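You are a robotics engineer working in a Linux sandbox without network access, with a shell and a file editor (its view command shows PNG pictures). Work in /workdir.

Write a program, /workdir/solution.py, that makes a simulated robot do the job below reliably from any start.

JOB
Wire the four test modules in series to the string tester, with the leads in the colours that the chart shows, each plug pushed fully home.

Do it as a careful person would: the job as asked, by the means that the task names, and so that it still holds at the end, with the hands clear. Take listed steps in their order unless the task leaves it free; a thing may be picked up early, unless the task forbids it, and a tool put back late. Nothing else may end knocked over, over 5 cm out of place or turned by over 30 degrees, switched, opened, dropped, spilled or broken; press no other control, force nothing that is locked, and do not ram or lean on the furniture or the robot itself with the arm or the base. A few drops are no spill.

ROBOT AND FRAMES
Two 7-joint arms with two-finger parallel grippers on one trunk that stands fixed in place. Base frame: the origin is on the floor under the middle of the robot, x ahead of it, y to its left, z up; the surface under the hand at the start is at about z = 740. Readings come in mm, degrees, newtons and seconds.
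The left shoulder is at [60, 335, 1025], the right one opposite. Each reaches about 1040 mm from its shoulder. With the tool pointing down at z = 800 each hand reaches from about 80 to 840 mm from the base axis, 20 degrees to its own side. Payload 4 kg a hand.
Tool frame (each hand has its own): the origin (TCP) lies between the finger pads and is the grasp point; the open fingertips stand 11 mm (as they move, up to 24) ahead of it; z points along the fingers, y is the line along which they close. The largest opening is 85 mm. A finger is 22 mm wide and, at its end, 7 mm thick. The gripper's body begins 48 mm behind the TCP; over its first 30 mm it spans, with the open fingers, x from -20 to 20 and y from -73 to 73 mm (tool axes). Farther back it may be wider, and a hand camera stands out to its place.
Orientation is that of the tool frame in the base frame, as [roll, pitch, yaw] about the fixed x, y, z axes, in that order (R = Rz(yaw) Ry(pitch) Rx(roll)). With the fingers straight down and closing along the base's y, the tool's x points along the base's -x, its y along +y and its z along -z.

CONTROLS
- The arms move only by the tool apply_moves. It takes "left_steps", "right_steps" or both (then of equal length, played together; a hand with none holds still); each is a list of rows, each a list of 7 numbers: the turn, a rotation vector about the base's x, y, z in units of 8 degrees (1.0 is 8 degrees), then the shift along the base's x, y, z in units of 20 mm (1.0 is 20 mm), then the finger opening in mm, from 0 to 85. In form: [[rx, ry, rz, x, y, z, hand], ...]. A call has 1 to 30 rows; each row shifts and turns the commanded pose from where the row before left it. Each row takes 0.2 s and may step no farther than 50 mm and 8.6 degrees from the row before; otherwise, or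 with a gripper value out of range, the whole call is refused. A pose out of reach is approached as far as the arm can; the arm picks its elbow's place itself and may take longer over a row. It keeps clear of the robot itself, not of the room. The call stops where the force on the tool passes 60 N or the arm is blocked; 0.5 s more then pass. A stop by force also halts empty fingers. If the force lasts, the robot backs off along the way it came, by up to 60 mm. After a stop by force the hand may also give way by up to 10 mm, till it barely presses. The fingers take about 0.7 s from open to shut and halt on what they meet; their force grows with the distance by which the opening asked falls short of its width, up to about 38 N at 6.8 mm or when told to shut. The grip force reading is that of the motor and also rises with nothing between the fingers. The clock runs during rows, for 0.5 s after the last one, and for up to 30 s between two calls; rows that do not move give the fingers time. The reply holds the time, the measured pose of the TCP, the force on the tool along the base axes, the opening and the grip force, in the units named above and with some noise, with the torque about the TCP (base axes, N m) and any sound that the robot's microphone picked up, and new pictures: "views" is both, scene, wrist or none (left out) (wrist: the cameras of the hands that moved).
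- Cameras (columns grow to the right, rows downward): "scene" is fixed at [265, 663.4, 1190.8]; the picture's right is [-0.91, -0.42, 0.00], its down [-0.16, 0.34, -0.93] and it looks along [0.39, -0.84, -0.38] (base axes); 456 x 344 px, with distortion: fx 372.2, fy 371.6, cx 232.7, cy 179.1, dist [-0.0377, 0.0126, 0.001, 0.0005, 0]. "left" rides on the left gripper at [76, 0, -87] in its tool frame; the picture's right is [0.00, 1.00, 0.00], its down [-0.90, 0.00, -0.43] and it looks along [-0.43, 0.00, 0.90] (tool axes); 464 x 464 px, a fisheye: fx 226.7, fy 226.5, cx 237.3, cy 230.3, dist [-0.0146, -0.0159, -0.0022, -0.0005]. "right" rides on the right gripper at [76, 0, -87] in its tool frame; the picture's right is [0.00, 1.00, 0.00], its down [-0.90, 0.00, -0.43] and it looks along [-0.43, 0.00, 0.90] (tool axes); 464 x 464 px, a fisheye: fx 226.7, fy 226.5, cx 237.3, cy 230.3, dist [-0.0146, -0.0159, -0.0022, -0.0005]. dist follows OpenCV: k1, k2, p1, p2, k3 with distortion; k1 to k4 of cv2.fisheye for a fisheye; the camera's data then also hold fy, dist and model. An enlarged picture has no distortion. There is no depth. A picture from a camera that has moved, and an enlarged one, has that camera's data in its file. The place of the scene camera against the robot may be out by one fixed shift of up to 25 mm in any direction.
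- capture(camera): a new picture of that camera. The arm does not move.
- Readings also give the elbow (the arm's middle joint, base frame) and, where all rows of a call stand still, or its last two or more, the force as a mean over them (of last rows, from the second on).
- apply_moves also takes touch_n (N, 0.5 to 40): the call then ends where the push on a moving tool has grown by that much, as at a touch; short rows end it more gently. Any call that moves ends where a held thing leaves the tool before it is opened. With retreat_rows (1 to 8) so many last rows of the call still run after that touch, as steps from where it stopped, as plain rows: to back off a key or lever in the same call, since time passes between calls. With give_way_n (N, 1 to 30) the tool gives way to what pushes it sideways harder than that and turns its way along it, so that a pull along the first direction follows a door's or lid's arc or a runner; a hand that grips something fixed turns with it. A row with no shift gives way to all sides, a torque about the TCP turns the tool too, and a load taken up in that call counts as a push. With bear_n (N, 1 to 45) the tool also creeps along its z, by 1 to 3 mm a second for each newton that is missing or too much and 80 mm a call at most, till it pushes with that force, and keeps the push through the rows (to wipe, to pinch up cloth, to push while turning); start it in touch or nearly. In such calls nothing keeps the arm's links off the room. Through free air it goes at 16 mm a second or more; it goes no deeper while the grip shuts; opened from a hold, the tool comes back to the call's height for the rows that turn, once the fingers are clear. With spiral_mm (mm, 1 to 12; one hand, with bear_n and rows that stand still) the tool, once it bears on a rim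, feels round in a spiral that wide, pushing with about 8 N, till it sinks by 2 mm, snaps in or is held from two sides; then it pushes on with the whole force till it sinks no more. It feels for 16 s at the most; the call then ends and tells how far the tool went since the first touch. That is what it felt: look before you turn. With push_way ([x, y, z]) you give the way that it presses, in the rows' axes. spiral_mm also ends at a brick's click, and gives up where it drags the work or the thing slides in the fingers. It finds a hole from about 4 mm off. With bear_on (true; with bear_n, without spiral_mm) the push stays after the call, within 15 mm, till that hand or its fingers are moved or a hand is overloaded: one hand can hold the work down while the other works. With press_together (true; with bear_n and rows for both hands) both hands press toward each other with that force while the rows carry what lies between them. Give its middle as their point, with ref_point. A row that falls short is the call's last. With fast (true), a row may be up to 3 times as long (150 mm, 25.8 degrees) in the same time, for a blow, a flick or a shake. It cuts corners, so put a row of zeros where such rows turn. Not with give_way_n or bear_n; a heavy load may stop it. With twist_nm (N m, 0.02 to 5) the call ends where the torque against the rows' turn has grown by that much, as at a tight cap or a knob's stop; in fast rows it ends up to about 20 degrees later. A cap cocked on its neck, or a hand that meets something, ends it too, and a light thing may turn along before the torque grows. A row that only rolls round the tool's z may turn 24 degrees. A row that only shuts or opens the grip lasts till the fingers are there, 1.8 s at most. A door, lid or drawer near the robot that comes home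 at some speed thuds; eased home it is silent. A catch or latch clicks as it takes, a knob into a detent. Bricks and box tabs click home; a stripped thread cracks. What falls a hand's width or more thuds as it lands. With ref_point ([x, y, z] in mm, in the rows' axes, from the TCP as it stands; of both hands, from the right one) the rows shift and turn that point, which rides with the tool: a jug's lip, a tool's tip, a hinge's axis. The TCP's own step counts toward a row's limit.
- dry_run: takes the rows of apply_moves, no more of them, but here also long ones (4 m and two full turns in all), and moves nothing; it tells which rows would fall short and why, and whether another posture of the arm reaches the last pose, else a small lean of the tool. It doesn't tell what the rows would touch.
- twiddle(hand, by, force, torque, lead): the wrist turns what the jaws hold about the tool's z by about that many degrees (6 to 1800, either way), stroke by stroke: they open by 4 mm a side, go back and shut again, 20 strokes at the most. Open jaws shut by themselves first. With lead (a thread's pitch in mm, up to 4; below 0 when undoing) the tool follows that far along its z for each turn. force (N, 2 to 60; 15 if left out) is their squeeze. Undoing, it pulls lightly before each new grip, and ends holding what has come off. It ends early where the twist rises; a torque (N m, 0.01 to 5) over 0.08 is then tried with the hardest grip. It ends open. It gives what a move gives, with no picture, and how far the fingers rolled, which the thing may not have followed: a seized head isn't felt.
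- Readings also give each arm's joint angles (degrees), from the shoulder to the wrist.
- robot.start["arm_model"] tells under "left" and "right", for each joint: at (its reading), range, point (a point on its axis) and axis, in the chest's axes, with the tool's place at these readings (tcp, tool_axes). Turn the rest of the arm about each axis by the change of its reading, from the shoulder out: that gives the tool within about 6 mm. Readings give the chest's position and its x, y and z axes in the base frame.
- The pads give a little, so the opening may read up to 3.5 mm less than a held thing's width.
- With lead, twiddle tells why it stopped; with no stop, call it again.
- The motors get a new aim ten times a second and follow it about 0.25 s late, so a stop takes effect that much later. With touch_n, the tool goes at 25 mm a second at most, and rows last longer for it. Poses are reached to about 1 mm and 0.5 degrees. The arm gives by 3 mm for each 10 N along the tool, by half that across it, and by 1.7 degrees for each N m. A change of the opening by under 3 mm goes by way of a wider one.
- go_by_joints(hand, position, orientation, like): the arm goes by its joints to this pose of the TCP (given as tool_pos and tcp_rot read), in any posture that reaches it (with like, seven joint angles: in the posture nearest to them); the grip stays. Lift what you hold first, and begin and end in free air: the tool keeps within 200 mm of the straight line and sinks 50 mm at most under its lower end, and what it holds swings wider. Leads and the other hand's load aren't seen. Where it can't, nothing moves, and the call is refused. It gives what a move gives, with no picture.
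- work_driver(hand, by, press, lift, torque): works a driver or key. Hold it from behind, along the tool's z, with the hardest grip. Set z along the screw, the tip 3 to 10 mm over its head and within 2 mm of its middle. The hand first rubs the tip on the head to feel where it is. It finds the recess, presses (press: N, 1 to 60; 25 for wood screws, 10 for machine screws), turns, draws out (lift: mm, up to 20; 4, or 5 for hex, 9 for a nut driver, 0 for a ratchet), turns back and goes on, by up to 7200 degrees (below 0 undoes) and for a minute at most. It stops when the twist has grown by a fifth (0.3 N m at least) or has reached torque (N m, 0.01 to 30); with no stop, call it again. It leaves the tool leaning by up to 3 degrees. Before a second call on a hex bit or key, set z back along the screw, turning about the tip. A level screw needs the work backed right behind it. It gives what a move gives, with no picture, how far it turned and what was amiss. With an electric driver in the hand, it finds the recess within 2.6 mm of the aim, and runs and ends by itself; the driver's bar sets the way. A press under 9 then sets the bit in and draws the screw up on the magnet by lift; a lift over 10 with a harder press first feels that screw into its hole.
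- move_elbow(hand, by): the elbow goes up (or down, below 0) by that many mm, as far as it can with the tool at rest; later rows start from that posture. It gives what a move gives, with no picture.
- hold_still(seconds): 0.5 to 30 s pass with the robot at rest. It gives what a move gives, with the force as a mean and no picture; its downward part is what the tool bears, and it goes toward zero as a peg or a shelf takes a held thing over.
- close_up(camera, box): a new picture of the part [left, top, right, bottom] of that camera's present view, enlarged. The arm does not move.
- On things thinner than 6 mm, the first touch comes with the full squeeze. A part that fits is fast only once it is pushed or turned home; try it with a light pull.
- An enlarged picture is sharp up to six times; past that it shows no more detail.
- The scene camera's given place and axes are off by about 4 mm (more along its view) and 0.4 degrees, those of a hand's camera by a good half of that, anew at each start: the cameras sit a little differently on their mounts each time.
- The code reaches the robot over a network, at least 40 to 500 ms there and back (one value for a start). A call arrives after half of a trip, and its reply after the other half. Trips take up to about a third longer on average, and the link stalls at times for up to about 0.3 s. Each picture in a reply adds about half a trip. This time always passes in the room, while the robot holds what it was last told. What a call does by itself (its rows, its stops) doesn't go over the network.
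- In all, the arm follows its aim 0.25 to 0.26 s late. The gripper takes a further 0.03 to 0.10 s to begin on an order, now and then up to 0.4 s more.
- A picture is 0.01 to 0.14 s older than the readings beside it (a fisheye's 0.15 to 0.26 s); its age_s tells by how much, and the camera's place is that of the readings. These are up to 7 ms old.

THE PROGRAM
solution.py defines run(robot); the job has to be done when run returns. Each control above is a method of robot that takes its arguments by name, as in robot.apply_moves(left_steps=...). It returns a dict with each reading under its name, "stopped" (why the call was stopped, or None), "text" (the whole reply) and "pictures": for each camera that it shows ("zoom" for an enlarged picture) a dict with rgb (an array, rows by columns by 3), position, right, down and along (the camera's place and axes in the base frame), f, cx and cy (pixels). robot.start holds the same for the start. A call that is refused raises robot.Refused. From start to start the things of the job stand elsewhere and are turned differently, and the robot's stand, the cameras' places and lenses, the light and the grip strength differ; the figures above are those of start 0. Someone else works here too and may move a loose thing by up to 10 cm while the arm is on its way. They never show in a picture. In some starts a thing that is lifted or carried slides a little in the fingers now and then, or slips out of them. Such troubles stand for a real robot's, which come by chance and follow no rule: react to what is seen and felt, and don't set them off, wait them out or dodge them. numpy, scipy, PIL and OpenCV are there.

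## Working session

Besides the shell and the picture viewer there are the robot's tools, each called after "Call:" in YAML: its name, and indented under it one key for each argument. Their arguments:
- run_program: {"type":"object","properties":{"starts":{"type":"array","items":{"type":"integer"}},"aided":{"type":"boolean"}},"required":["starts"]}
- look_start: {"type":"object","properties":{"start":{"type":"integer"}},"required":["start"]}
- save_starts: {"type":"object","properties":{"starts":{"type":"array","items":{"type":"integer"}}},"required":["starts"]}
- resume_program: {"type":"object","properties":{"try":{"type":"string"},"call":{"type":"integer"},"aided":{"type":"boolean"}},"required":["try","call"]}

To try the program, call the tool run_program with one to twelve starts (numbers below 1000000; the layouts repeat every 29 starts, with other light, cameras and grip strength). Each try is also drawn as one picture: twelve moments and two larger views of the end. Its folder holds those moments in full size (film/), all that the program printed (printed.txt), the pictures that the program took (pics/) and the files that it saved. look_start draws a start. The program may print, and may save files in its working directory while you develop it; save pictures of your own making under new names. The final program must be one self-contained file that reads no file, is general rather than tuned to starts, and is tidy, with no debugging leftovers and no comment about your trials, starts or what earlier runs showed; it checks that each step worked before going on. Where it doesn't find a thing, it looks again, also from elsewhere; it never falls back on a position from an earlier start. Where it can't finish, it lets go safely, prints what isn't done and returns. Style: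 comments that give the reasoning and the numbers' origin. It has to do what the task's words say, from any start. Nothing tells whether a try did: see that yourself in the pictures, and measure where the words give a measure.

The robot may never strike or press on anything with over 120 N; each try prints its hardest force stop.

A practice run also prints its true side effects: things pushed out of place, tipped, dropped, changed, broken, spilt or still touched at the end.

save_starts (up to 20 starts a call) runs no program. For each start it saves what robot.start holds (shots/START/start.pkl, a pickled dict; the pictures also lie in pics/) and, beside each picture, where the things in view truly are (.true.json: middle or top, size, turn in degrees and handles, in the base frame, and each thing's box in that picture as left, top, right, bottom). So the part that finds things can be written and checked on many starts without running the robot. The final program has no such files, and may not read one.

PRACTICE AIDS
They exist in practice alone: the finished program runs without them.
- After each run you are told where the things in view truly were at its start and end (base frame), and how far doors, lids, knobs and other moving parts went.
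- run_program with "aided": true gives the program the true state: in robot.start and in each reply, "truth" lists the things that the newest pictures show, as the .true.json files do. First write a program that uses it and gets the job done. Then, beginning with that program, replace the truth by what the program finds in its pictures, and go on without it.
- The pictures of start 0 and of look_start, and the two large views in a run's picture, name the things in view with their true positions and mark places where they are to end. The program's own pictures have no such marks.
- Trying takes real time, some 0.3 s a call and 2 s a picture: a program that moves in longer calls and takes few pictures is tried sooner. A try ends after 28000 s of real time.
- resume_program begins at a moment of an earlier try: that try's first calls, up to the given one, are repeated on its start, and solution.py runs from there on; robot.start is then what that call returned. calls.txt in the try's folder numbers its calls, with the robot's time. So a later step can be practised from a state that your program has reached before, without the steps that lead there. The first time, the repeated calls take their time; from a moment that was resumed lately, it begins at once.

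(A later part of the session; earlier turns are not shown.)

View /workdir/view/a.png

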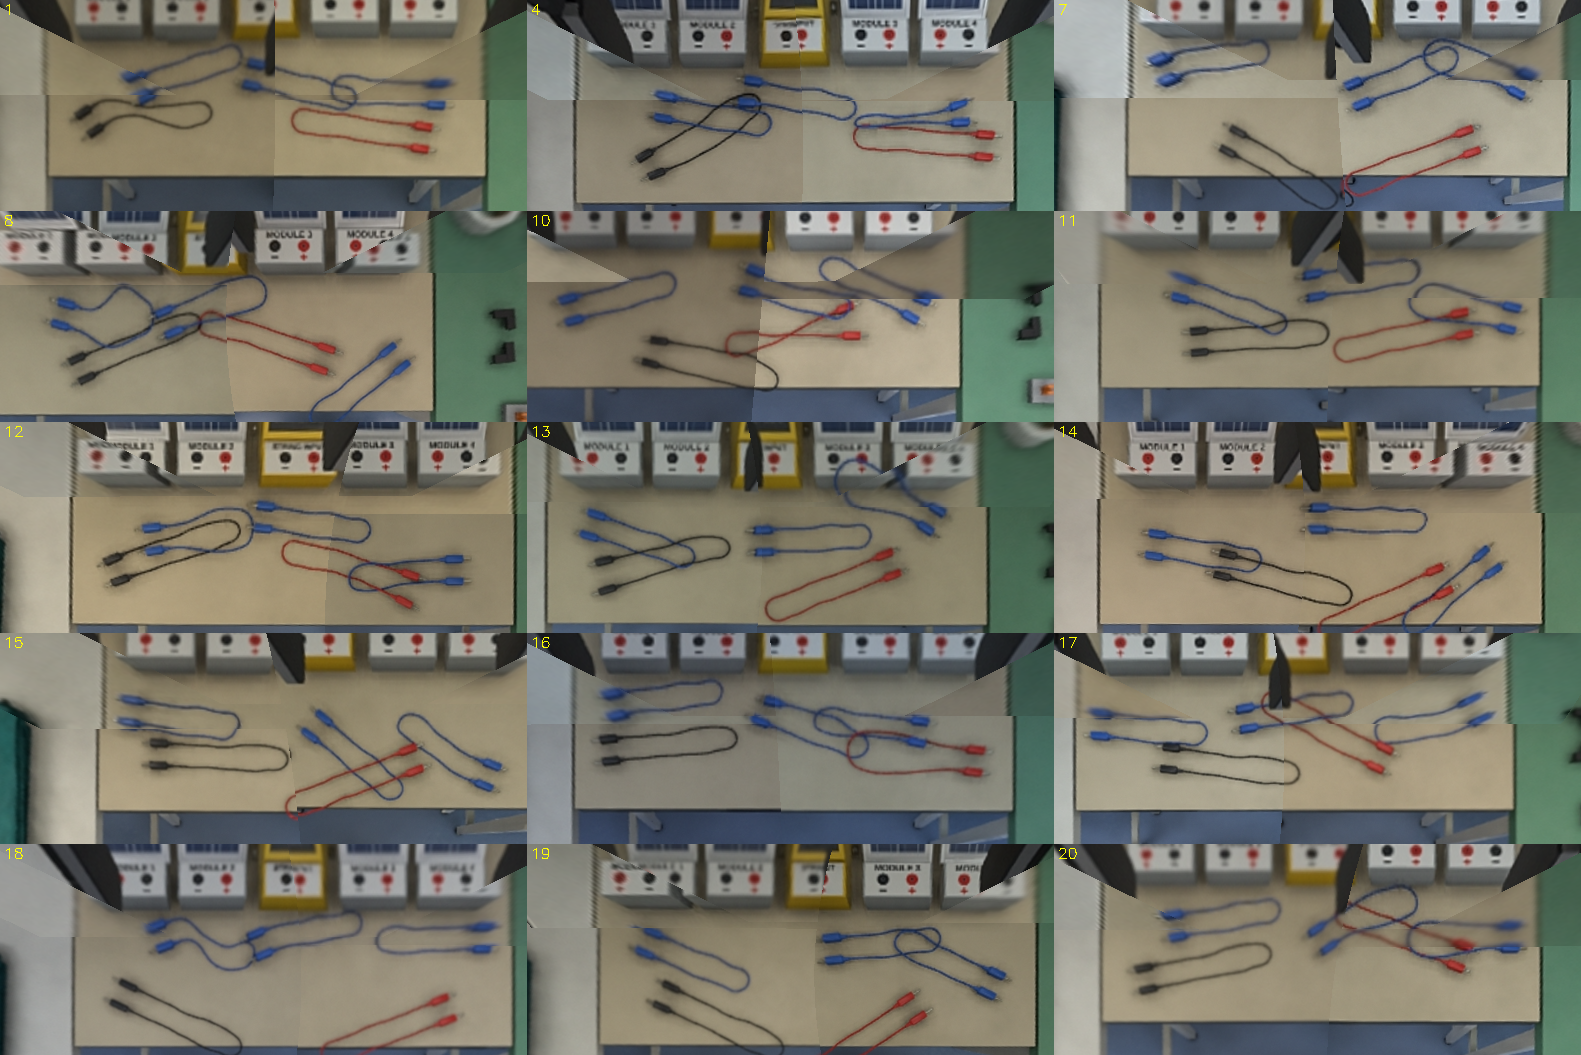

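```bash
cd /workdir; ls; ls src dev runs; wc -l src/*; cat src/a_head.py src/b_vision.py
```

```text
dev
pics
runs
shots
solution.py
src
start0
view
dev:
base.py
build.py
dbg.py
e1.py
e2.py
e3.py
e4.py
e5.py
e6.py
e7.py
geo.py
kin.py
lg.sh
lib.py
m.py
mont.py
res.py
src_v1
src_v2
t1.py
t10.py
t11.py
t12.py
t13.py
t14.py
t15.py
t16.py
t17.py
t2.py
t20.py
t21.py
t22.py
t23.py
t3.py
t4.py
t5.py
t6.py
t7.py
t8.py
t9.py

runs:
003_start0
004_start0
005_start0
006_start0
007_start0
007_start1
008_start0
008_start12
008_start5
008_start7
009_start2
009_start3
009_start6
009_start9
010_start2
011_start0
011_start12
011_start3
011_start5
011_start6
011_start9
012_start0
012_start12
012_start3
012_start6
012_start7
012_start9
013_start3
014_start6
015_start6
016_start6
017_start6
018_start6
019_start30
019_start33
019_start37
019_start39
019_start40
019_start42
019_start43
019_start44

src:
a_head.py
b_vision.py
c_rig.py
d_arm.py
e_job.py
  103 src/a_head.py
  340 src/b_vision.py
  125 src/c_rig.py
  220 src/d_arm.py
  620 src/e_job.py
 1408 total
"""Wire four test modules in series to the string tester.

A plug lies flat and has to go in upright.  It is gripped with the fingers at 66 degrees to its
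pin, so the hand leans 24 degrees to pick it up and 66 degrees, towards the robot, to push it in.
Held like that, the hand's own camera looks along the plug and sees both the pin and the socket.

Lengths are in mm and places in the base frame.  Sizes of the things were measured in enlarged
pictures; those of the hand and the cameras come from the robot's description.
"""
import copy
import itertools

import cv2
import numpy as np
from scipy.ndimage import map_coordinates
from scipy.optimize import least_squares
from scipy.spatial.transform import Rotation

HANDS = ("left", "right")
UP = np.array([0.0, 0.0, 1.0])

# The wall chart: (colour of the lead, one socket, the other socket).
CHART = (("blue", "module 1 +", "module 2 -"),
         ("blue", "module 2 +", "module 3 -"),
         ("blue", "module 3 +", "module 4 -"),
         ("black", "module 1 -", "tester -"),
         ("red", "tester +", "module 4 +"))
COLOURS = ("blue", "black", "red")

# The units are bolted down in one row; this is how far each stands to the left of the tester.
UNITS = {"module 1": 295.0, "module 2": 155.0, "tester": 0.0, "module 3": -155.0, "module 4": -295.0}
SOCKET_PITCH = 50.0     # between the two sockets of a unit
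DISC_RADIUS = 10.0      # the red (+) or black (-) disc round each hole
BOX_HEIGHT = 36.0       # of the discs above the bench
BENCH_Z = 740.0         # from the robot's description; refined from the sockets

# A plug, along its axis from its middle: the pin's tip, the body's front, the boot's end.
TIP, FRONT, BOOT_END = 30.3, 13.5, -30.5
HOME = 1.5              # a plug counts as home within this; a cable under it holds it up by 3 or more
HALF_WIDTH = 7.0        # the body is a rounded square of 14 mm
# Its parts as rings: (place on the axis, half width, exponent of the superellipse).
PLUG_PARTS = {"body": ((FRONT, 5.8, 4), (FRONT - 1, 6.8, 4), (-16.5, 6.87, 4), (-19.5, 4.9, 4)),
              "boot": ((-19.5, 4.1, 2), (BOOT_END, 2.65, 2)),
              "pin": ((FRONT, 1.8, 2), (TIP - 1.1, 1.8, 2), (TIP, 1.0, 2)),
              "cable": ((BOOT_END, 2.3, 2), (BOOT_END - 15.0, 3.0, 2))}


class Failed(Exception):
    """A step did not work; the text says which."""


def unit(v):
    v = np.asarray(v, float)
    return v / np.maximum(np.linalg.norm(v, axis=-1, keepdims=True), 1e-9)


def turn(axis, degrees):
    return Rotation.from_rotvec(unit(axis) * np.radians(degrees)).as_matrix()


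def rotvec(matrix):
    return Rotation.from_matrix(matrix).as_rotvec()


def frame_along(axis, up=UP):
    """Axes (as columns) whose x is `axis` and whose z is as near to `up` as can be."""
    x = unit(axis)
    y = np.cross(up, x)
    y = unit(y if np.linalg.norm(y) > 1e-3 else np.cross([1.0, 0.0, 0.0], x))
    return np.column_stack([x, y, np.cross(x, y)])


def hand_axes(bearing, lean):
    """Tool axes with the camera on the side `bearing` (degrees from the base's x), and the hand
    leaning to that side by `lean` degrees from straight down."""
    return turn(UP, bearing) @ turn([0, 1, 0], lean) @ np.diag([1.0, -1.0, -1.0])


class Pose:
    """A place and three axes (columns); `a @ b` is the pose b, given in a, in a's parent frame."""

    def __init__(self, at, axes):
        self.at, self.axes = np.array(at, float), np.array(axes, float)

    def __matmul__(self, other):
        return Pose(self.place(other.at), self.axes @ other.axes)

    def inverse(self):
        return Pose(-self.axes.T @ self.at, self.axes.T)

    def place(self, points):
        return np.asarray(points, float) @ self.axes.T + self.at

    def local(self, points):
        return (np.asarray(points, float) - self.at) @ self.axes

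    def shifted(self, by):
        return Pose(self.at + by, self.axes)

    def nudged(self, step):
        """Shifted by step[:3] and turned by the rotation vector step[3:], both in its own axes."""
        return self @ Pose(step[:3], Rotation.from_rotvec(step[3:]).as_matrix())


# ---------------------------------------------------------------------------------- pictures

BENCH_RGB = np.array([150.0, 140.0, 118.0])     # pictures are balanced so that the bench has this


class View:
    """One picture of a hand's camera.  Its pose is worked out from the tool's, because the place
    that comes with a picture wanders by a millimetre against that."""

    def __init__(self, picture, tool, mount, gain):
        self.tool, self.pose = tool, tool @ mount
        self.focal = np.array([picture["f"], picture.get("fy", picture["f"])])
        self.centre = np.array([picture["cx"], picture["cy"]])
        self.bend = picture["dist"] if picture.get("model") == "fisheye" else None
        self.rgb = (np.asarray(picture["rgb"], float) * gain).astype(np.float32)
        self.tints = {}

    def project(self, points):
        x, y, z = np.moveaxis(self.pose.local(points), -1, 0)
        if self.bend is None:
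            scale = 1 / np.maximum(z, 1e-3)
        else:
            r = np.hypot(x, y) + 1e-9
            angle = np.arctan2(r, z)
            scale = angle * np.polyval([*self.bend[::-1], 1.0], angle ** 2) / r
        return np.stack([x * scale, y * scale], -1) * self.focal + self.centre

    def shows(self, points):
        """Whether points are in the picture and not behind the nearly shut fingers, which stand up
        to 4 degrees under the camera's axis, with their knuckles lower down at both sides."""
        x, y, z = np.moveaxis(self.pose.local(points), -1, 0)
        pixel = self.project(points)
        return ((pixel > 1).all(-1) & (pixel < np.array(self.rgb.shape[1::-1]) - 2).all(-1)
                & (np.hypot(x, y) < 1.8 * z) & (y < 0.06 * z + 0.5 * np.maximum(0, abs(x) - 0.25 * z)))

    def mm_per_pixel(self, point):
        return np.linalg.norm(point - self.pose.at) / self.focal[0]

    def tint(self, colour):
        """How like a plug of that colour each pixel is: about 0 on the bench and 1 on the plug."""
        if colour not in self.tints:
            r, g, b = cv2.split(cv2.GaussianBlur(self.rgb, (0, 0), 0.6))
            if colour == "blue":
                tint = (np.minimum(b - r, 2 * (b - g)) / (b + r + 20) + 0.05) / 0.45
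            elif colour == "red":
                tint = ((r - np.maximum(g, b)) / (r + g + 20) - 0.05) / 0.36
            elif colour == "dark":
                tint = (350 - r - g) / 200
            elif colour == "disc":
                tint = (170 - g) / 120      # red or black, on the white of a unit's top
            else:
                # Dark, and not merely a dark blue or the beige of a shadow on the bench.
                top = np.maximum(np.maximum(r, g), b)
                tint = (130 - top) / 85 - 2 * np.maximum(0, abs(b - r) / (b + r + 20) - 0.05)
            self.tints[colour] = np.clip(tint, 0, 1.1)
        return self.tints[colour]

    def read(self, image, points):
        return read_pixels(image, self.project(points))


def covered(views, points, colours=COLOURS):
    """At which of the points a lead is seen."""
    return np.max([mosaic(views, colour, points)[0] for colour in colours], 0) > 0.5


def read_pixels(image, pixels):
    if image.ndim == 3:
        return np.stack([read_pixels(layer, pixels) for layer in cv2.split(image)], -1)
    return map_coordinates(image, [pixels[..., 1], pixels[..., 0]], order=1, mode="nearest")


def grid(xs, ys, z):
    x, y = np.meshgrid(xs, ys, indexing="ij")
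    return np.stack([x, y, np.full(x.shape, float(z))], -1)


def mosaic(views, colour, points):
    """The tint at the points, each from the view that sees it most steeply; and which are seen."""
    tint, best = np.zeros(points.shape[:-1], np.float32), np.zeros(points.shape[:-1])
    for view in views:
        steep = unit(view.pose.at - points)[..., 2] * view.shows(points)
        better = steep > best
        tint[better] = view.read(view.tint(colour), points[better])
        best[better] = steep[better]
    return tint, best > 0


# ---------------------------------------------------------------------------------- plugs

def _patch(along, across):
    return np.array([(s, t) for s in along for t in across], float)


# What a plug looks like from the side: points (along, across) and what their tint counts for.
# A bare cable fills a third of the body and goes on past its front, so it scores about nothing.
PLUG_PATCHES = ((_patch(np.linspace(-15, 11, 9), (-4.5, 4.5)), 0.6),
                (_patch(np.linspace(-15, 11, 9), (0,)), 0.2),
                (_patch((-22, -26, -30, -34), (0,)), 0.2),
                (_patch(np.linspace(-15, 11, 9), (-11, 11)), -0.5),
                (_patch((-25, -29), (-7, 7)), -0.2),
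                (_patch((20, 24), (-4, 0, 4)), -0.3))
PLUG_POINTS = np.vstack([points for points, _ in PLUG_PATCHES])
PLUG_WEIGHTS = np.concatenate([np.full(len(points), w / len(points)) for points, w in PLUG_PATCHES])


class Plug:
    """A plug as seen: its pose has x along the pin.  `score` is about 0.9 for a clear sight."""

    def __init__(self, colour, pose, score):
        self.colour, self.pose, self.score, self.view = colour, pose, score, None


def likeness(view, colour, centres, axes):
    """For plugs supposed at these centres along these axes, how well a view bears each out."""
    side = unit(np.cross(axes, centres - view.pose.at))
    points = centres[:, None] + PLUG_POINTS[:, :1] * axes[:, None] + PLUG_POINTS[:, 1:] * side[:, None]
    shown = view.shows(centres + FRONT * axes) & view.shows(centres - FRONT * axes)
    return shown * (view.read(view.tint(colour), points) @ PLUG_WEIGHTS)


def spot_plugs(view, colour, points, cell):
    """Plugs in one view, taken to lie flat in the plane of a grid of points `cell` apart."""
    tint, seen = mosaic([view], colour, points)
    reach = int(40 / cell)
    bearings = np.radians(np.arange(0, 360, 15))
    scores = []
    for bearing in bearings:
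        c, s = np.cos(bearing), np.sin(bearing)
        cells = np.round(PLUG_POINTS @ [[c, s], [-s, c]] / cell).astype(int) + reach
        kernel = np.zeros((2 * reach + 1,) * 2, np.float32)
        np.add.at(kernel, tuple(cells.T), PLUG_WEIGHTS)
        scores.append(cv2.filter2D(tint, -1, kernel, borderType=cv2.BORDER_CONSTANT))
    best = np.max(scores, 0) * cv2.erode(seen.astype(np.uint8), np.ones((reach // 2,) * 2))
    peaks = np.argwhere((best > 0.4) & (best == cv2.dilate(best, np.ones((5, 5)))))
    plugs, rng = [], np.random.default_rng(0)
    for i, j in sorted(peaks, key=lambda ij: -best[tuple(ij)])[:16]:
        centre, bearing = points[i, j], bearings[np.argmax([score[i, j] for score in scores])]
        for spread in (1.0, 0.4):
            centres = centre + rng.normal(size=(120, 3)) * [1.5 * spread, 1.5 * spread, 0]
            angles = bearing + rng.normal(size=120) * 0.12 * spread
            axes = np.column_stack([np.cos(angles), np.sin(angles), 0 * angles])
            score = likeness(view, colour, centres, axes)
            top = np.argsort(-score)[:8]
            centre, bearing = centres[top].mean(0), angles[top].mean()
        axis = [np.cos(bearing), np.sin(bearing), 0]
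        plugs.append(Plug(colour, Pose(centre, frame_along(axis)), score[top].mean()))
    return distinct(plugs)


def distinct(plugs):
    """The best of each bunch of sightings that overlap, as two real plugs cannot."""
    kept = []
    for plug in sorted(plugs, key=lambda p: -p.score):
        if all((abs(other.pose.local(plug.pose.at)) > [30, 11, 14]).any() for other in kept):
            kept.append(plug)
    return kept


def in_line(view, plug, seat):
    """Whether a sighting is only the look, from that view, of a plug in its seat."""
    pixels = view.project(seat.place([[s, 0, 0] for s in range(-30, 15, 5)]))
    return np.linalg.norm(pixels - view.project(plug.pose.at), axis=1).min() * view.mm_per_pixel(seat.at) < 10


PAD_CORNER = np.array([11.0, 0.0, 23.5])      # in the tool frame: the pads' top edge in a picture


def _rings(part):
    angle = np.linspace(0, 2 * np.pi, 24, endpoint=False)
    round_ = np.column_stack([np.cos(angle), np.sin(angle)])
    return np.vstack([np.column_stack([np.full(24, s), r * np.sign(round_) * abs(round_) ** (2 / n)])
                      for s, r, n in part])


PLUG_RINGS = {name: _rings(part) for name, part in PLUG_PARTS.items()}


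def outline(view, pose, parts):
    """Points of the plug (in its own frame) on its outline in a view, and the outward normals."""
    hulls = {}
    for name, ring in PLUG_RINGS.items():
        pixels = view.project(pose.place(ring)).astype(np.float32)
        order = cv2.convexHull(pixels, returnPoints=False).ravel()
        hulls[name] = (ring[order], pixels[order])
    spacing = max(1.5, min(8.0, 1.2 / view.mm_per_pixel(pose.at)))
    points, normals = [], []
    for name in parts:
        ring, pixels = hulls[name]
        run = np.r_[0, np.cumsum(np.linalg.norm(np.roll(pixels, -1, 0) - pixels, axis=1))]
        for at in np.arange(0, run[-1], spacing):
            i = np.searchsorted(run, at, "right") - 1
            j, share = (i + 1) % len(ring), (at - run[i]) / (run[i + 1] - run[i])
            pixel = pixels[i] + share * (pixels[j] - pixels[i])
            if any(cv2.pointPolygonTest(hull, pixel.tolist(), True) > -0.4 * spacing
                   for other, (_, hull) in hulls.items() if other != name):
                continue
            normal = unit((pixels[j] - pixels[i])[::-1] * [1, -1])
            points.append(ring[i] + share * (ring[j] - ring[i]))
            normals.append(normal * np.sign(normal @ (pixel - pixels.mean(0))))
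    return np.reshape(points, (-1, 3)), np.reshape(normals, (-1, 2))


def find_edges(profiles, offsets):
    """Where each row of `profiles` (the strength of an edge at these offsets) peaks, and how high.
    Nearer peaks are favoured, so that the edges of neighbouring things count for less."""
    favoured = profiles * np.exp(-0.5 * (offsets / offsets[-1]) ** 2)
    rows, i = np.arange(len(profiles)), np.clip(favoured.argmax(1), 1, len(offsets) - 2)
    low, mid, high = (profiles[rows, i + k] for k in (-1, 0, 1))
    between = np.clip(0.5 * (low - high) / np.minimum(low - 2 * mid + high, -1e-6), -1, 1)
    return offsets[i] + between * (offsets[1] - offsets[0]), mid


def seek_outline(view, colour, pose, reach, held):
    """Looks for the plug's edge within `reach` mm of each point of its outline.  Gives the points,
    their normals, the pixels of the edges and how distinct those are, from 0 to 1."""
    points, normals = outline(view, pose, ("body", "boot", "pin") if held else ("body", "boot"))
    pixels = view.project(pose.place(points))
    if held:
        # Only the rear stands clear of the pads; of the rest, what is seen between them counts.
        clear = pixels[:, 1] < view.project(view.tool.place(PAD_CORNER))[1] - 4
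        shown = clear | (abs(view.tool.local(pose.place(points))[:, 1]) < 5)
    else:
        shown = view.shows(pose.place(points))
    points, normals, pixels = points[shown], normals[shown], pixels[shown]
    scale = view.mm_per_pixel(pose.at)
    offsets = np.linspace(-1, 1, 25) * max(reach / scale, 1.5)
    line = pixels[:, None] + offsets[:, None] * normals[:, None]
    inner, outer = (line + way * normals[:, None] * max(1.2, 0.25 / scale) for way in (-1, 1))
    strength = read_pixels(view.tint(colour), inner) - read_pixels(view.tint(colour), outer)
    if held:
        # At so flat an angle the front and the pin mirror the bench; they are only darker than it.
        front = points[:, 0] > 0
        strength[front] = (read_pixels(view.tint("dark"), inner) - read_pixels(view.tint("dark"), outer))[front]
    shift, drop = find_edges(strength, offsets)
    return points, normals, pixels + shift[:, None] * normals, np.clip(drop / 0.25, 0, 1)


def fit_outline(views, colour, pose, slack, reaches, roll=0.0, held=False):
    """Moves a plug until its outline lies on the edges found in the views.  `slack` is how far it
    may be off from `pose`: shifts, then turns, in those axes.  The score of the plug that it gives
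    is the share of its outline that has an edge just there; its pose leaves the roll out."""
    def posed(step):
        shift, (twist, *swing) = (step * slack)[:3], (step * slack)[3:]
        return pose.nudged([*shift, 0, *swing]).nudged([0, 0, 0, roll + twist, 0, 0])

    step = np.zeros(6)
    for reach in reaches:
        found = [(view, *seek_outline(view, colour, posed(step), reach, held)) for view in views]

        def misses(step):
            moved = posed(step)
            return np.concatenate([((view.project(moved.place(points)) - pixels) * normals).sum(1)
                                   * view.mm_per_pixel(moved.at)
                                   for view, points, normals, pixels, _ in found])

        weights = np.concatenate([f[-1] for f in found])
        # An edge is good to about a pixel; two views agree no better than the arm's 0.3 mm.
        noise = np.concatenate([np.full(len(f[1]), np.hypot(0.3 if len(views) > 1 else 0.2,
                                                            f[0].mm_per_pixel(pose.at))) for f in found])
        for _ in range(3):
            miss = misses(step)
            slope = np.column_stack([(misses(step + 1e-3 * e) - miss) / 1e-3 for e in np.eye(6)])
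            trust = weights / noise ** 2 / (1 + (miss / (0.4 * reach)) ** 2) ** 2
            normal = slope.T @ (slope * trust[:, None]) + np.eye(6)
            step = step - np.linalg.solve(normal, slope.T @ (miss * trust) + step)
    hits = (abs(misses(step)) < 1.3 * noise) & (weights > 0.5)
    return Plug(colour, pose.nudged(step * slack * [1, 1, 1, 0, 1, 1]), hits.sum() / max(len(hits), 25 if held else 50))


def pitched(bearing, pitch):
    bearing, pitch = np.radians(bearing), np.radians(pitch)
    return np.stack([np.cos(bearing) * np.cos(pitch), np.sin(bearing) * np.cos(pitch),
                     np.sin(pitch) + 0 * bearing], -1)


def angles_of(axis):
    """The bearing and the pitch of a unit vector, in degrees."""
    return np.degrees(np.arctan2(axis[1], axis[0])), np.degrees(np.arcsin(np.clip(axis[2], -1, 1)))


# How a loose plug may lie: (height of its middle over the bench, pitch of its pin).  Mostly it is
# flat; else another cable or its own holds one end up, or it is on top of a unit.
LIES = ((HALF_WIDTH, 0), (11, -12), (11, 12), (16, -28), (23, -45), (BOX_HEIGHT + HALF_WIDTH, 0),
        (30, -70), (50, -30), (22, 30), (70, -45))


def best_of(plugs):
    return max(plugs, key=lambda plug: plug.score)


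def measure_plug(views, sighting, bench):
    """A loose plug as enlarged views show it, the newest last.  The sighting was made in the first
    of them; it may be wrong along that line of sight, in pitch, and end for end."""
    colour, rng = sighting.colour, np.random.default_rng(0)
    bearing, pitch = angles_of(sighting.pose.axes[:, 0])
    ray, height = sighting.pose.at - views[0].pose.at, sighting.pose.at[2] - bench
    best = Plug(colour, sighting.pose, 0.0)
    for height, pitch in ([(height, pitch)] if abs(height - HALF_WIDTH) > 1 else []) + list(LIES):
        centre = sighting.pose.at + ray * (bench + height - sighting.pose.at[2]) / ray[2]
        heading = bearing
        for spread in (1.0, 0.5, 0.2):
            centres = centre + rng.normal(size=(400, 3)) * [5 * spread, 5 * spread, 0]
            headings = heading + rng.normal(size=400) * 18 * spread
            if spread == 1.0:
                headings[::3] += 180
            score = likeness(views[-1], colour, centres, pitched(headings, pitch))
            top = np.argsort(-score)[:12]
            top = top[abs(headings[top] - headings[top[0]]) < 60]
            centre, heading = centres[top].mean(0), headings[top].mean()
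        if score.max() < 0.35:
            continue
        # One view tells height and pitch poorly, so a flat lie is kept unless another is clearly
        # better.  A twist in its cable can hold a plug rolled onto an edge, 1 mm higher.
        flat = (height, pitch) == LIES[0]
        for roll in (0, 0.4, -0.4, np.pi / 4):
            pose = Pose(centre, frame_along(pitched(heading, pitch))).nudged([0, 0, abs(roll) * 1.3, 0, 0, 0])
            slack = [5, 5, 0.2, 0.1, 0.01, 0.2] if flat else [5, 5, 4, 0.15, 0.15, 0.2]
            plug = fit_outline(views, colour, pose, slack, [4, 3, 2, 1.2, 1], roll)
            plug.score -= 0 if flat else 0.08 if len(views) > 1 else 0.12
            if plug.pose.place([[FRONT, 0, 0], [-16, 0, 0]])[:, 2].min() > bench + 4:
                best = best_of([best, plug])
            if best.score > 0.85:
                return best
    return best


def measure_held(view, colour, expected, width):
    """A plug between fingers that are `width` apart.  The pads keep it in the plane between them,
    so it can only have slid and tipped in that plane.  A width over 14 mm means it is rolled."""
    best = Plug(colour, expected, 0.0)
    for pitch, up in itertools.product((0, 0.17, -0.17, 0.4, -0.4), (0, 3, -3, 6, -6)):
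        for roll in (0,) if width < 14.4 else (0.3, -0.3, np.pi / 4):
            plug = fit_outline([view], colour, expected.nudged([0, 0, up, 0, pitch, 0]),
                               [2, 0.7, 2, 0.15, 0.1, 0.02], [2.5, 1.5, 1, 0.6, 0.6], roll, held=True)
            best = best_of([best, plug])
        if best.score > 0.8:
            break
    return best
```

```bash
cd /workdir; cat src/c_rig.py src/d_arm.py
```

```text
# ---------------------------------------------------------------------------------- the rig

DISC_PLACES = np.array([[0, y + side * SOCKET_PITCH / 2, 0] for y in UNITS.values() for side in (1, -1)])


def circle(radius, count):
    angle = np.linspace(0, 2 * np.pi, count, endpoint=False)
    return radius * np.column_stack([np.cos(angle), np.sin(angle), 0 * angle])


def disc_scores(tint, cell):
    """In a map of the disc tint: how much darker each disc-sized spot is than the ring round it."""
    reach = int(15 / cell)
    radius = np.hypot(*np.mgrid[-reach:reach + 1, -reach:reach + 1]) * cell
    inner, outer = radius < DISC_RADIUS - 1, (radius > DISC_RADIUS + 1) & (radius < 15)
    return cv2.filter2D(tint, -1, (inner / inner.sum() - outer / outer.sum()).astype(np.float32))


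def find_row(views):
    """The pose of the row of ten sockets (x away from the robot), or None if too few are seen."""
    cell = 2.0
    points = grid(np.arange(450, 1000, cell), np.arange(-700, 700, cell), BENCH_Z + BOX_HEIGHT)
    tint, seen = mosaic(views, "disc", points)
    scores = np.clip(disc_scores(tint, cell) * seen, 0, 0.6)
    best, row = 0.0, None
    for yaw in np.arange(-25, 25.1, 0.5):
        shifts = np.round(DISC_PLACES @ turn(UP, yaw).T / cell).astype(int)
        total = sum(np.roll(scores, -shift[:2], (0, 1)) for shift in shifts)
        if total.max() > best:
            best, row = total.max(), Pose(points.reshape(-1, 3)[total.argmax()], turn(UP, yaw))
    return row if best > 0.6 * 6.5 else None


def find_disc(view, guess):
    """The middle of the disc within 7 mm of a guess, in the guess's level; None if not clear."""
    if not view.shows(guess + circle(20, 8)).all():
        return None
    tint = view.tint("disc")
    points = grid(np.arange(-22, 22.1), np.arange(-22, 22.1), 0) + guess
    scores = disc_scores(view.read(tint, points), 1.0)[15:-15, 15:-15]
    middle = points[15:-15, 15:-15].reshape(-1, 3)[scores.argmax()]
    spokes, offsets = circle(1, 48), np.linspace(-2.5, 2.5, 26)
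    for _ in range(2):
        line = middle + spokes[:, None] * (DISC_RADIUS + offsets)[:, None]
        step = 0.5 * spokes[:, None]
        out, drop = find_edges(view.read(tint, line - step) - view.read(tint, line + step), offsets)
        # A shift shows as a sine wave in the radii; blur adds the same to them all.
        slope = np.column_stack([spokes[:, :2], np.ones(len(spokes))])
        fit = least_squares(lambda p: slope @ p - out, np.zeros(3), loss="cauchy", f_scale=0.15)
        middle = middle + [*fit.x[:2], 0]
    return middle if ((abs(fit.fun) < 0.3) & (drop > 0.15)).mean() > 0.75 else None


def calibrate(row, mounts, sights):
    """Fits the row's pose and each camera's place on its hand to discs seen from several sides.

    `sights` holds (side, view, number of the disc, pixel).  A camera's error turns with the hand
    while the discs stay put, which is what tells the two apart."""
    def unpack(p):
        errors = p[6:].reshape(2, 6) * [3, 3, 3, 0.004, 0.004, 0.004]       # as stated: mm and rad
        return (row.nudged(p[:6] * [10, 10, 1, 0.0005, 0.0005, 0.02]),     # the bench is level
                {side: mounts[side].nudged(error) for side, error in zip(HANDS, errors)})

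    def misses(p):
        moved, fitted = unpack(p)
        result = [p]
        for side, view, number, pixel in sights:
            view.pose, disc = view.tool @ fitted[side], moved.place(DISC_PLACES[number])
            result.append((view.project(disc) - pixel) * view.mm_per_pixel(disc) / 0.15)
        return np.concatenate(result)

    return unpack(least_squares(misses, np.zeros(18), loss="soft_l1", f_scale=2.0).x)


def _boxes(spacing, *boxes):
    points = np.vstack([list(itertools.product(*(np.linspace(a, b, int((b - a) / spacing) + 2)
                                                 for a, b in box))) for box in boxes])
    return np.vstack([points, points * [1, -1, 1]])


# The hand in its tool frame, opened for a plug, as one camera sees the other hand: pads and
# fingers; then knuckles, body, camera and wrist.
HAND_POINTS = np.vstack([
    _boxes(5, ((-11, 11), (11, 17.5), (-13, 23)), ((-11, 11), (18, 25), (-15, 17))),
    _boxes(11, ((-15, 15), (0, 45), (-35, -14)), ((-19, 19), (0, 58), (-55, -35)),
           ((-21, 21), (0, 69), (-80, -55)), ((62, 92), (0, 18), (-95, -81))),
    _boxes(20, ((-56, 42), (0, 43), (-135, -80)), ((42, 103), (0, 18), (-125, -97)),
           ((-45, 84), (0, 48), (-175, -135)), ((-50, 50), (0, 50), (-340, -175)))])


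class Rig:
    """The row of units on the bench, and the plugs that are in it."""

    def __init__(self, row, redness):
        self.row, self.bench = row, row.at[2] - BOX_HEIGHT
        self.sockets, self.seated = {}, {}
        for name, places, red in zip(UNITS, row.place(DISC_PLACES).reshape(-1, 2, 3), redness.reshape(-1, 2)):
            self.sockets[name + " +"], self.sockets[name + " -"] = places[np.argsort(-red)]

    def seat(self, socket):
        """The pose of a plug that is fully home: its body stands on the disc."""
        return Pose(self.sockets[socket] + FRONT * UP, frame_along(-UP, -self.row.axes[:, 0]))

    def heights(self, points, plugs=()):
        """The top of what is under each point, with 2 mm to spare all round."""
        x, y, _ = self.row.local(points).T
        top = np.full(len(points), -BOX_HEIGHT)
        top[abs(y) > 430] = 15                          # things on the tables to either side
        # The boxes are 60 mm deep; behind them panels and display rise by up to 45 degrees.
        top = np.where((abs(y) < 362) & (x > -32), np.clip(x - 30, 0, 85), top)
        top[x > 150] = 1000                             # the wall
        top += self.row.at[2]
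        for socket in self.seated:
            near = np.linalg.norm((points - self.sockets[socket])[:, :2], axis=1) < 13
            top[near] = self.row.at[2] + 55             # the plug and the stiff start of its cable
        for plug in plugs:
            near = (abs(plug.pose.local(points)[:, :2]) < [21, 8.5]).all(1)
            top[near] = np.maximum(top[near], plug.pose.at[2] + HALF_WIDTH)
        return top

    def clearance(self, path, plugs=()):
        """How far the hand stays above everything along a path of stances."""
        points = np.vstack([pose_of(where).place(HAND_POINTS) for where in path])
        points = points[points[:, 2] < self.row.at[2] + 300]
        return (points[:, 2] - self.heights(points, plugs)).min(initial=300.0)
# ---------------------------------------------------------------------------------- arms
#
# A stance is (x, y, z, bearing, lean): the TCP and the two angles of hand_axes.  The fingers always
# close along a level line, so no other orientation is needed.

OPEN = 22.0     # leaves 4 mm to either side of a plug, and fits in between a lead's two plugs
CAMERA = np.array([76.0, 0.0, -87.0])       # in the tool frame
SIGHT = np.array([-0.23, 0.0, 0.97])        # 12 degrees above its axis, clear of the fingers
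SETTLE = 2      # rows at rest before a picture: the arm lags, and a picture is up to 0.26 s old
HIGH = BENCH_Z + 230    # by its joints the arm may dip 50 mm; from here that clears every cable
ROOM = 8.0      # degrees to spare at the joints, for the arm does not move quite as foreseen


def stance(at, bearing, lean):
    return np.array([*at, bearing, lean], float)


def pose_of(where):
    return Pose(where[:3], hand_axes(*where[3:]))


def raised(where, by):
    return where + [0, 0, by, 0, 0]


def between(stances, step=45.0, swing=8.0):
    """Stances along straight legs through the given ones, at most a row (50 mm, 8.6 deg) apart."""
    path = []
    for a, b in zip(stances, stances[1:]):
        rows = max(np.linalg.norm((b - a)[:3]) / step, np.linalg.norm((b - a)[3:]) / swing, 1)
        path.extend(np.linspace(a, b, int(np.ceil(rows)) + 1)[1:])
    return path


class Chain:
    """An arm's joints, after robot.start["arm_model"].  It works on many postures at a time."""

    def __init__(self, start, side):
        model = start["arm_model"][side]
        chest = Pose(start["chest position"], np.transpose(start["chest axes"]))
        self.zero, self.limits = np.radians(model["at"]), np.radians(model["range"])
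        self.points, self.axes = chest.place(model["point"]), unit(model["axis"]) @ chest.axes.T
        self.tool = chest @ Pose(model["tcp"], np.transpose(model["tool_axes"]))

    def forward(self, postures):
        """The tool's place and axes, and a point on each joint and its axis."""
        turned, shift = np.tile(np.eye(3), (len(postures), 1, 1)), np.zeros((len(postures), 3))
        points, axes = [], []
        for point, axis, angle in zip(self.points, self.axes, (postures - self.zero).T):
            points.append(turned @ point + shift)
            axes.append(turned @ axis)
            turned = turned @ Rotation.from_rotvec(np.outer(angle, axis)).as_matrix()
            shift = points[-1] - turned @ point
        return (turned @ self.tool.at + shift, turned @ self.tool.axes,
                np.stack(points, 1), np.stack(axes, 1))

    def reach(self, postures, pose, rounds):
        """The postures moved to the pose with the least joint motion, which is the robot's way;
        with what each still misses (m and rad) and its joints' points."""
        for _ in range(rounds):
            at, tool, points, axes = self.forward(postures)
            miss = np.hstack([(pose.at - at) / 1000, rotvec(pose.axes @ tool.transpose(0, 2, 1))])
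            rates = np.concatenate([np.cross(axes, at[:, None] - points) / 1000, axes], 2)
            gram = rates.transpose(0, 2, 1) @ rates + 1e-5 * np.eye(6)
            step = (rates @ np.linalg.solve(gram, miss[..., None]))[..., 0]
            postures = postures + step / np.maximum(1, abs(step).max(1, keepdims=True) / 0.5)
        return postures, np.linalg.norm(miss, axis=1), points

    def postures_at(self, pose, count=60):
        seeds = np.random.default_rng(0).uniform(*self.limits.T, (count, 7))
        seeds[:, 1] = np.radians(40)        # upper arm up and forward, so the elbow ends on top
        postures, miss, _ = self.reach(seeds, pose, 30)
        return (postures[miss < 1e-3] + np.pi) % (2 * np.pi) - np.pi

    def room(self, postures, path):
        """How much room each posture leaves along a path, at its worst: degrees from a joint's end
        stop, a stretched elbow or a racing joint; 3 mm towards the bench or trunk count as one."""
        room, outward = np.full(len(postures), 90.0), np.sign(self.points[0, 1])
        for where in path:
            before = postures
            postures, miss, points = self.reach(postures, pose_of(where), 4)
            ends = np.minimum(postures - self.limits[:, 0], self.limits[:, 1] - postures)
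            ends[:, 3] = np.minimum(ends[:, 3], postures[:, 3] - np.radians(15))
            elbow = points[:, 3]
            room = np.min([room, np.degrees(ends.min(1)), np.where(miss < 2e-3, 90, -90),
                           45 - np.degrees(abs(postures - before).max(1)),
                           (elbow[:, 2] - BENCH_Z - 200) / 3, outward * elbow[:, 1] / 3], 0)
        return room


class Hand:
    """One arm with its gripper and camera."""

    def __init__(self, robot, side):
        self.robot, self.side, self.chain = robot, side, Chain(robot.start, side)
        self.outward = 1 if side == "left" else -1
        self.opening, self.stance = OPEN, stance([0, 0, 0], 180, 0)
        self.read(robot.start, True)
        picture = robot.start["pictures"][side]
        axes = Rotation.from_matrix(np.column_stack([picture[k] for k in ("right", "down", "along")]))
        self.mount, self.gain = self.pose.inverse() @ Pose(picture["position"], axes.as_matrix()), np.ones(3)
        self.wide = self.view(picture)

    def mirrored(self, shift):
        """A shift given for the left hand, as it is for this one."""
        return np.multiply(shift, [1, self.outward, 1])

    def read(self, reply, anew):
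        """Takes in a reply.  After a stop, the next rows count `anew` from where the tool is."""
        self.reply = reply
        axes = Rotation.from_euler("xyz", reply[self.side + "_tcp_rot"], degrees=True).as_matrix()
        self.pose = Pose(reply[self.side + "_tool_pos"], axes)
        self.posture = np.radians(reply[self.side + "_joint angles"])
        self.width = reply[self.side + "_opening"]
        if anew:
            bearing = np.degrees(np.arctan2(axes[0, 1], -axes[1, 1]))
            bearing += 360 * round((self.stance[3] - bearing) / 360)
            self.aim = self.pose
            self.stance = stance(self.pose.at, bearing, np.degrees(np.arctan2(-axes[2, 0], -axes[2, 2])))

    def rows(self, aim, path):
        rows = []
        for pose in map(pose_of, path):
            swing, shift = np.degrees(rotvec(pose.axes @ aim.axes.T)), pose.at - aim.at
            count = int(max(np.linalg.norm(swing) / 8.5, np.linalg.norm(shift) / 49)) + 1
            rows += [np.r_[swing / 8 / count, shift / 20 / count, self.opening].tolist()] * count
            aim = pose
        return rows

    def play(self, rows, **options):
        """Plays rows and tells whether they all ran."""
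        for i in range(0, len(rows), 30):
            reply = self.robot.apply_moves(**{self.side + "_steps": rows[i:i + 30]}, **options)
            short = bool(reply["stopped"]) or "out of reach" in reply["text"]
            self.read(reply, short or "bear_n" in options)
            if short:
                return False
        return True

    def go(self, *stances, rest=0, **options):
        """Moves through the stances, then stays for `rest` rows.  Tells whether it got there."""
        path = between([self.stance, *stances])
        rows = self.rows(self.aim, path + path[-1:] * rest)
        self.aim, self.stance = pose_of(path[-1]), path[-1]
        if not self.play(rows, **options):
            # The bearing is counted on past full turns; take its count from the nearest stance.
            self.stance = min(path, key=lambda s: np.linalg.norm(s[:3] - self.pose.at))
            self.read(self.reply, True)
            return False
        return True

    def must_go(self, *stances, rest=0):
        if not self.go(*stances, rest=rest):
            raise Failed(f"the {self.side} hand was stopped: {self.reply['stopped'] or 'out of reach'}")

    def has_room(self, *stances):
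        return self.chain.room(self.posture[None], between([self.stance, *stances]))[0] > 2

    def grip(self, opening):
        self.opening = opening
        self.play([[0, 0, 0, 0, 0, 0, opening]])

    def best_posture(self, route):
        """The most room that a posture leaves for a route from here, and that posture; None stands
        for the present one, which is kept if it leaves enough."""
        path = between([self.stance, *route])
        present = self.chain.room(self.posture[None], path)[0]
        if present > ROOM:
            return present, None
        postures = self.chain.postures_at(self.aim)
        room = self.chain.room(postures, [self.stance] + path)
        if present >= room.max(initial=-180) - 2:
            return present, None
        # Of postures that are about as good, the nearest is the quickest to get into.
        best = np.argmax(np.minimum(room, 2.5 * ROOM) - abs(postures - self.posture).max(1))
        return room[best], postures[best]

    def take_posture(self, posture, where=None):
        """Goes into a posture by the joints, with the hand in free air."""
        if posture is None:
            return
        where = self.stance if where is None else where
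        pose = pose_of(where)
        angles = Rotation.from_matrix(pose.axes).as_euler("xyz", degrees=True)
        try:
            reply = self.robot.go_by_joints(hand=self.side, position=pose.at.tolist(),
                                            orientation=angles.tolist(), like=np.degrees(posture).tolist())
        except self.robot.Refused as refusal:
            raise Failed(f"the {self.side} arm cannot change its posture: {refusal}")
        self.stance, self.aim = where, pose
        self.read(reply, bool(reply["stopped"]))

    def travel(self, where):
        """Goes to a stance in free air: straight if the joints allow it, else by the joints."""
        if abs(where - self.stance).max() < 1 or self.has_room(where) and self.go(where, rest=SETTLE):
            return
        self.go(raised(self.stance, max(0, HIGH - self.stance[2])))
        high = raised(where, max(0, HIGH - where[2]))
        postures = self.chain.postures_at(pose_of(high))
        if len(postures):
            self.take_posture(postures[self.chain.room(postures, between([high, where])).argmax()], high)
        self.must_go(where, rest=SETTLE)

    def view(self, picture):
        return View(picture, self.pose, self.mount, self.gain)

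    def look(self):
        self.wide = self.view(self.robot.capture(camera=self.side)["pictures"][self.side])
        return self.wide

    def zoom(self, points, margin):
        """An enlarged picture of the points and `margin` mm round them."""
        lens = copy.copy(self.wide)
        lens.pose = self.pose @ self.mount
        pixels = lens.project(np.atleast_2d(points))
        half = np.ptp(pixels, axis=0).max() / 2 + margin / lens.mm_per_pixel(np.atleast_2d(points).mean(0))
        half = np.clip(half, 38, 170)       # sharp up to six times; wider than this is too warped
        middle = np.clip((pixels.min(0) + pixels.max(0)) / 2, half, np.array(lens.rgb.shape[1::-1]) - half)
        box = [int(round(v)) for v in (*(middle - half), *(middle + half))]
        return self.view(self.robot.close_up(camera=self.side, box=box)["pictures"]["zoom"])
```

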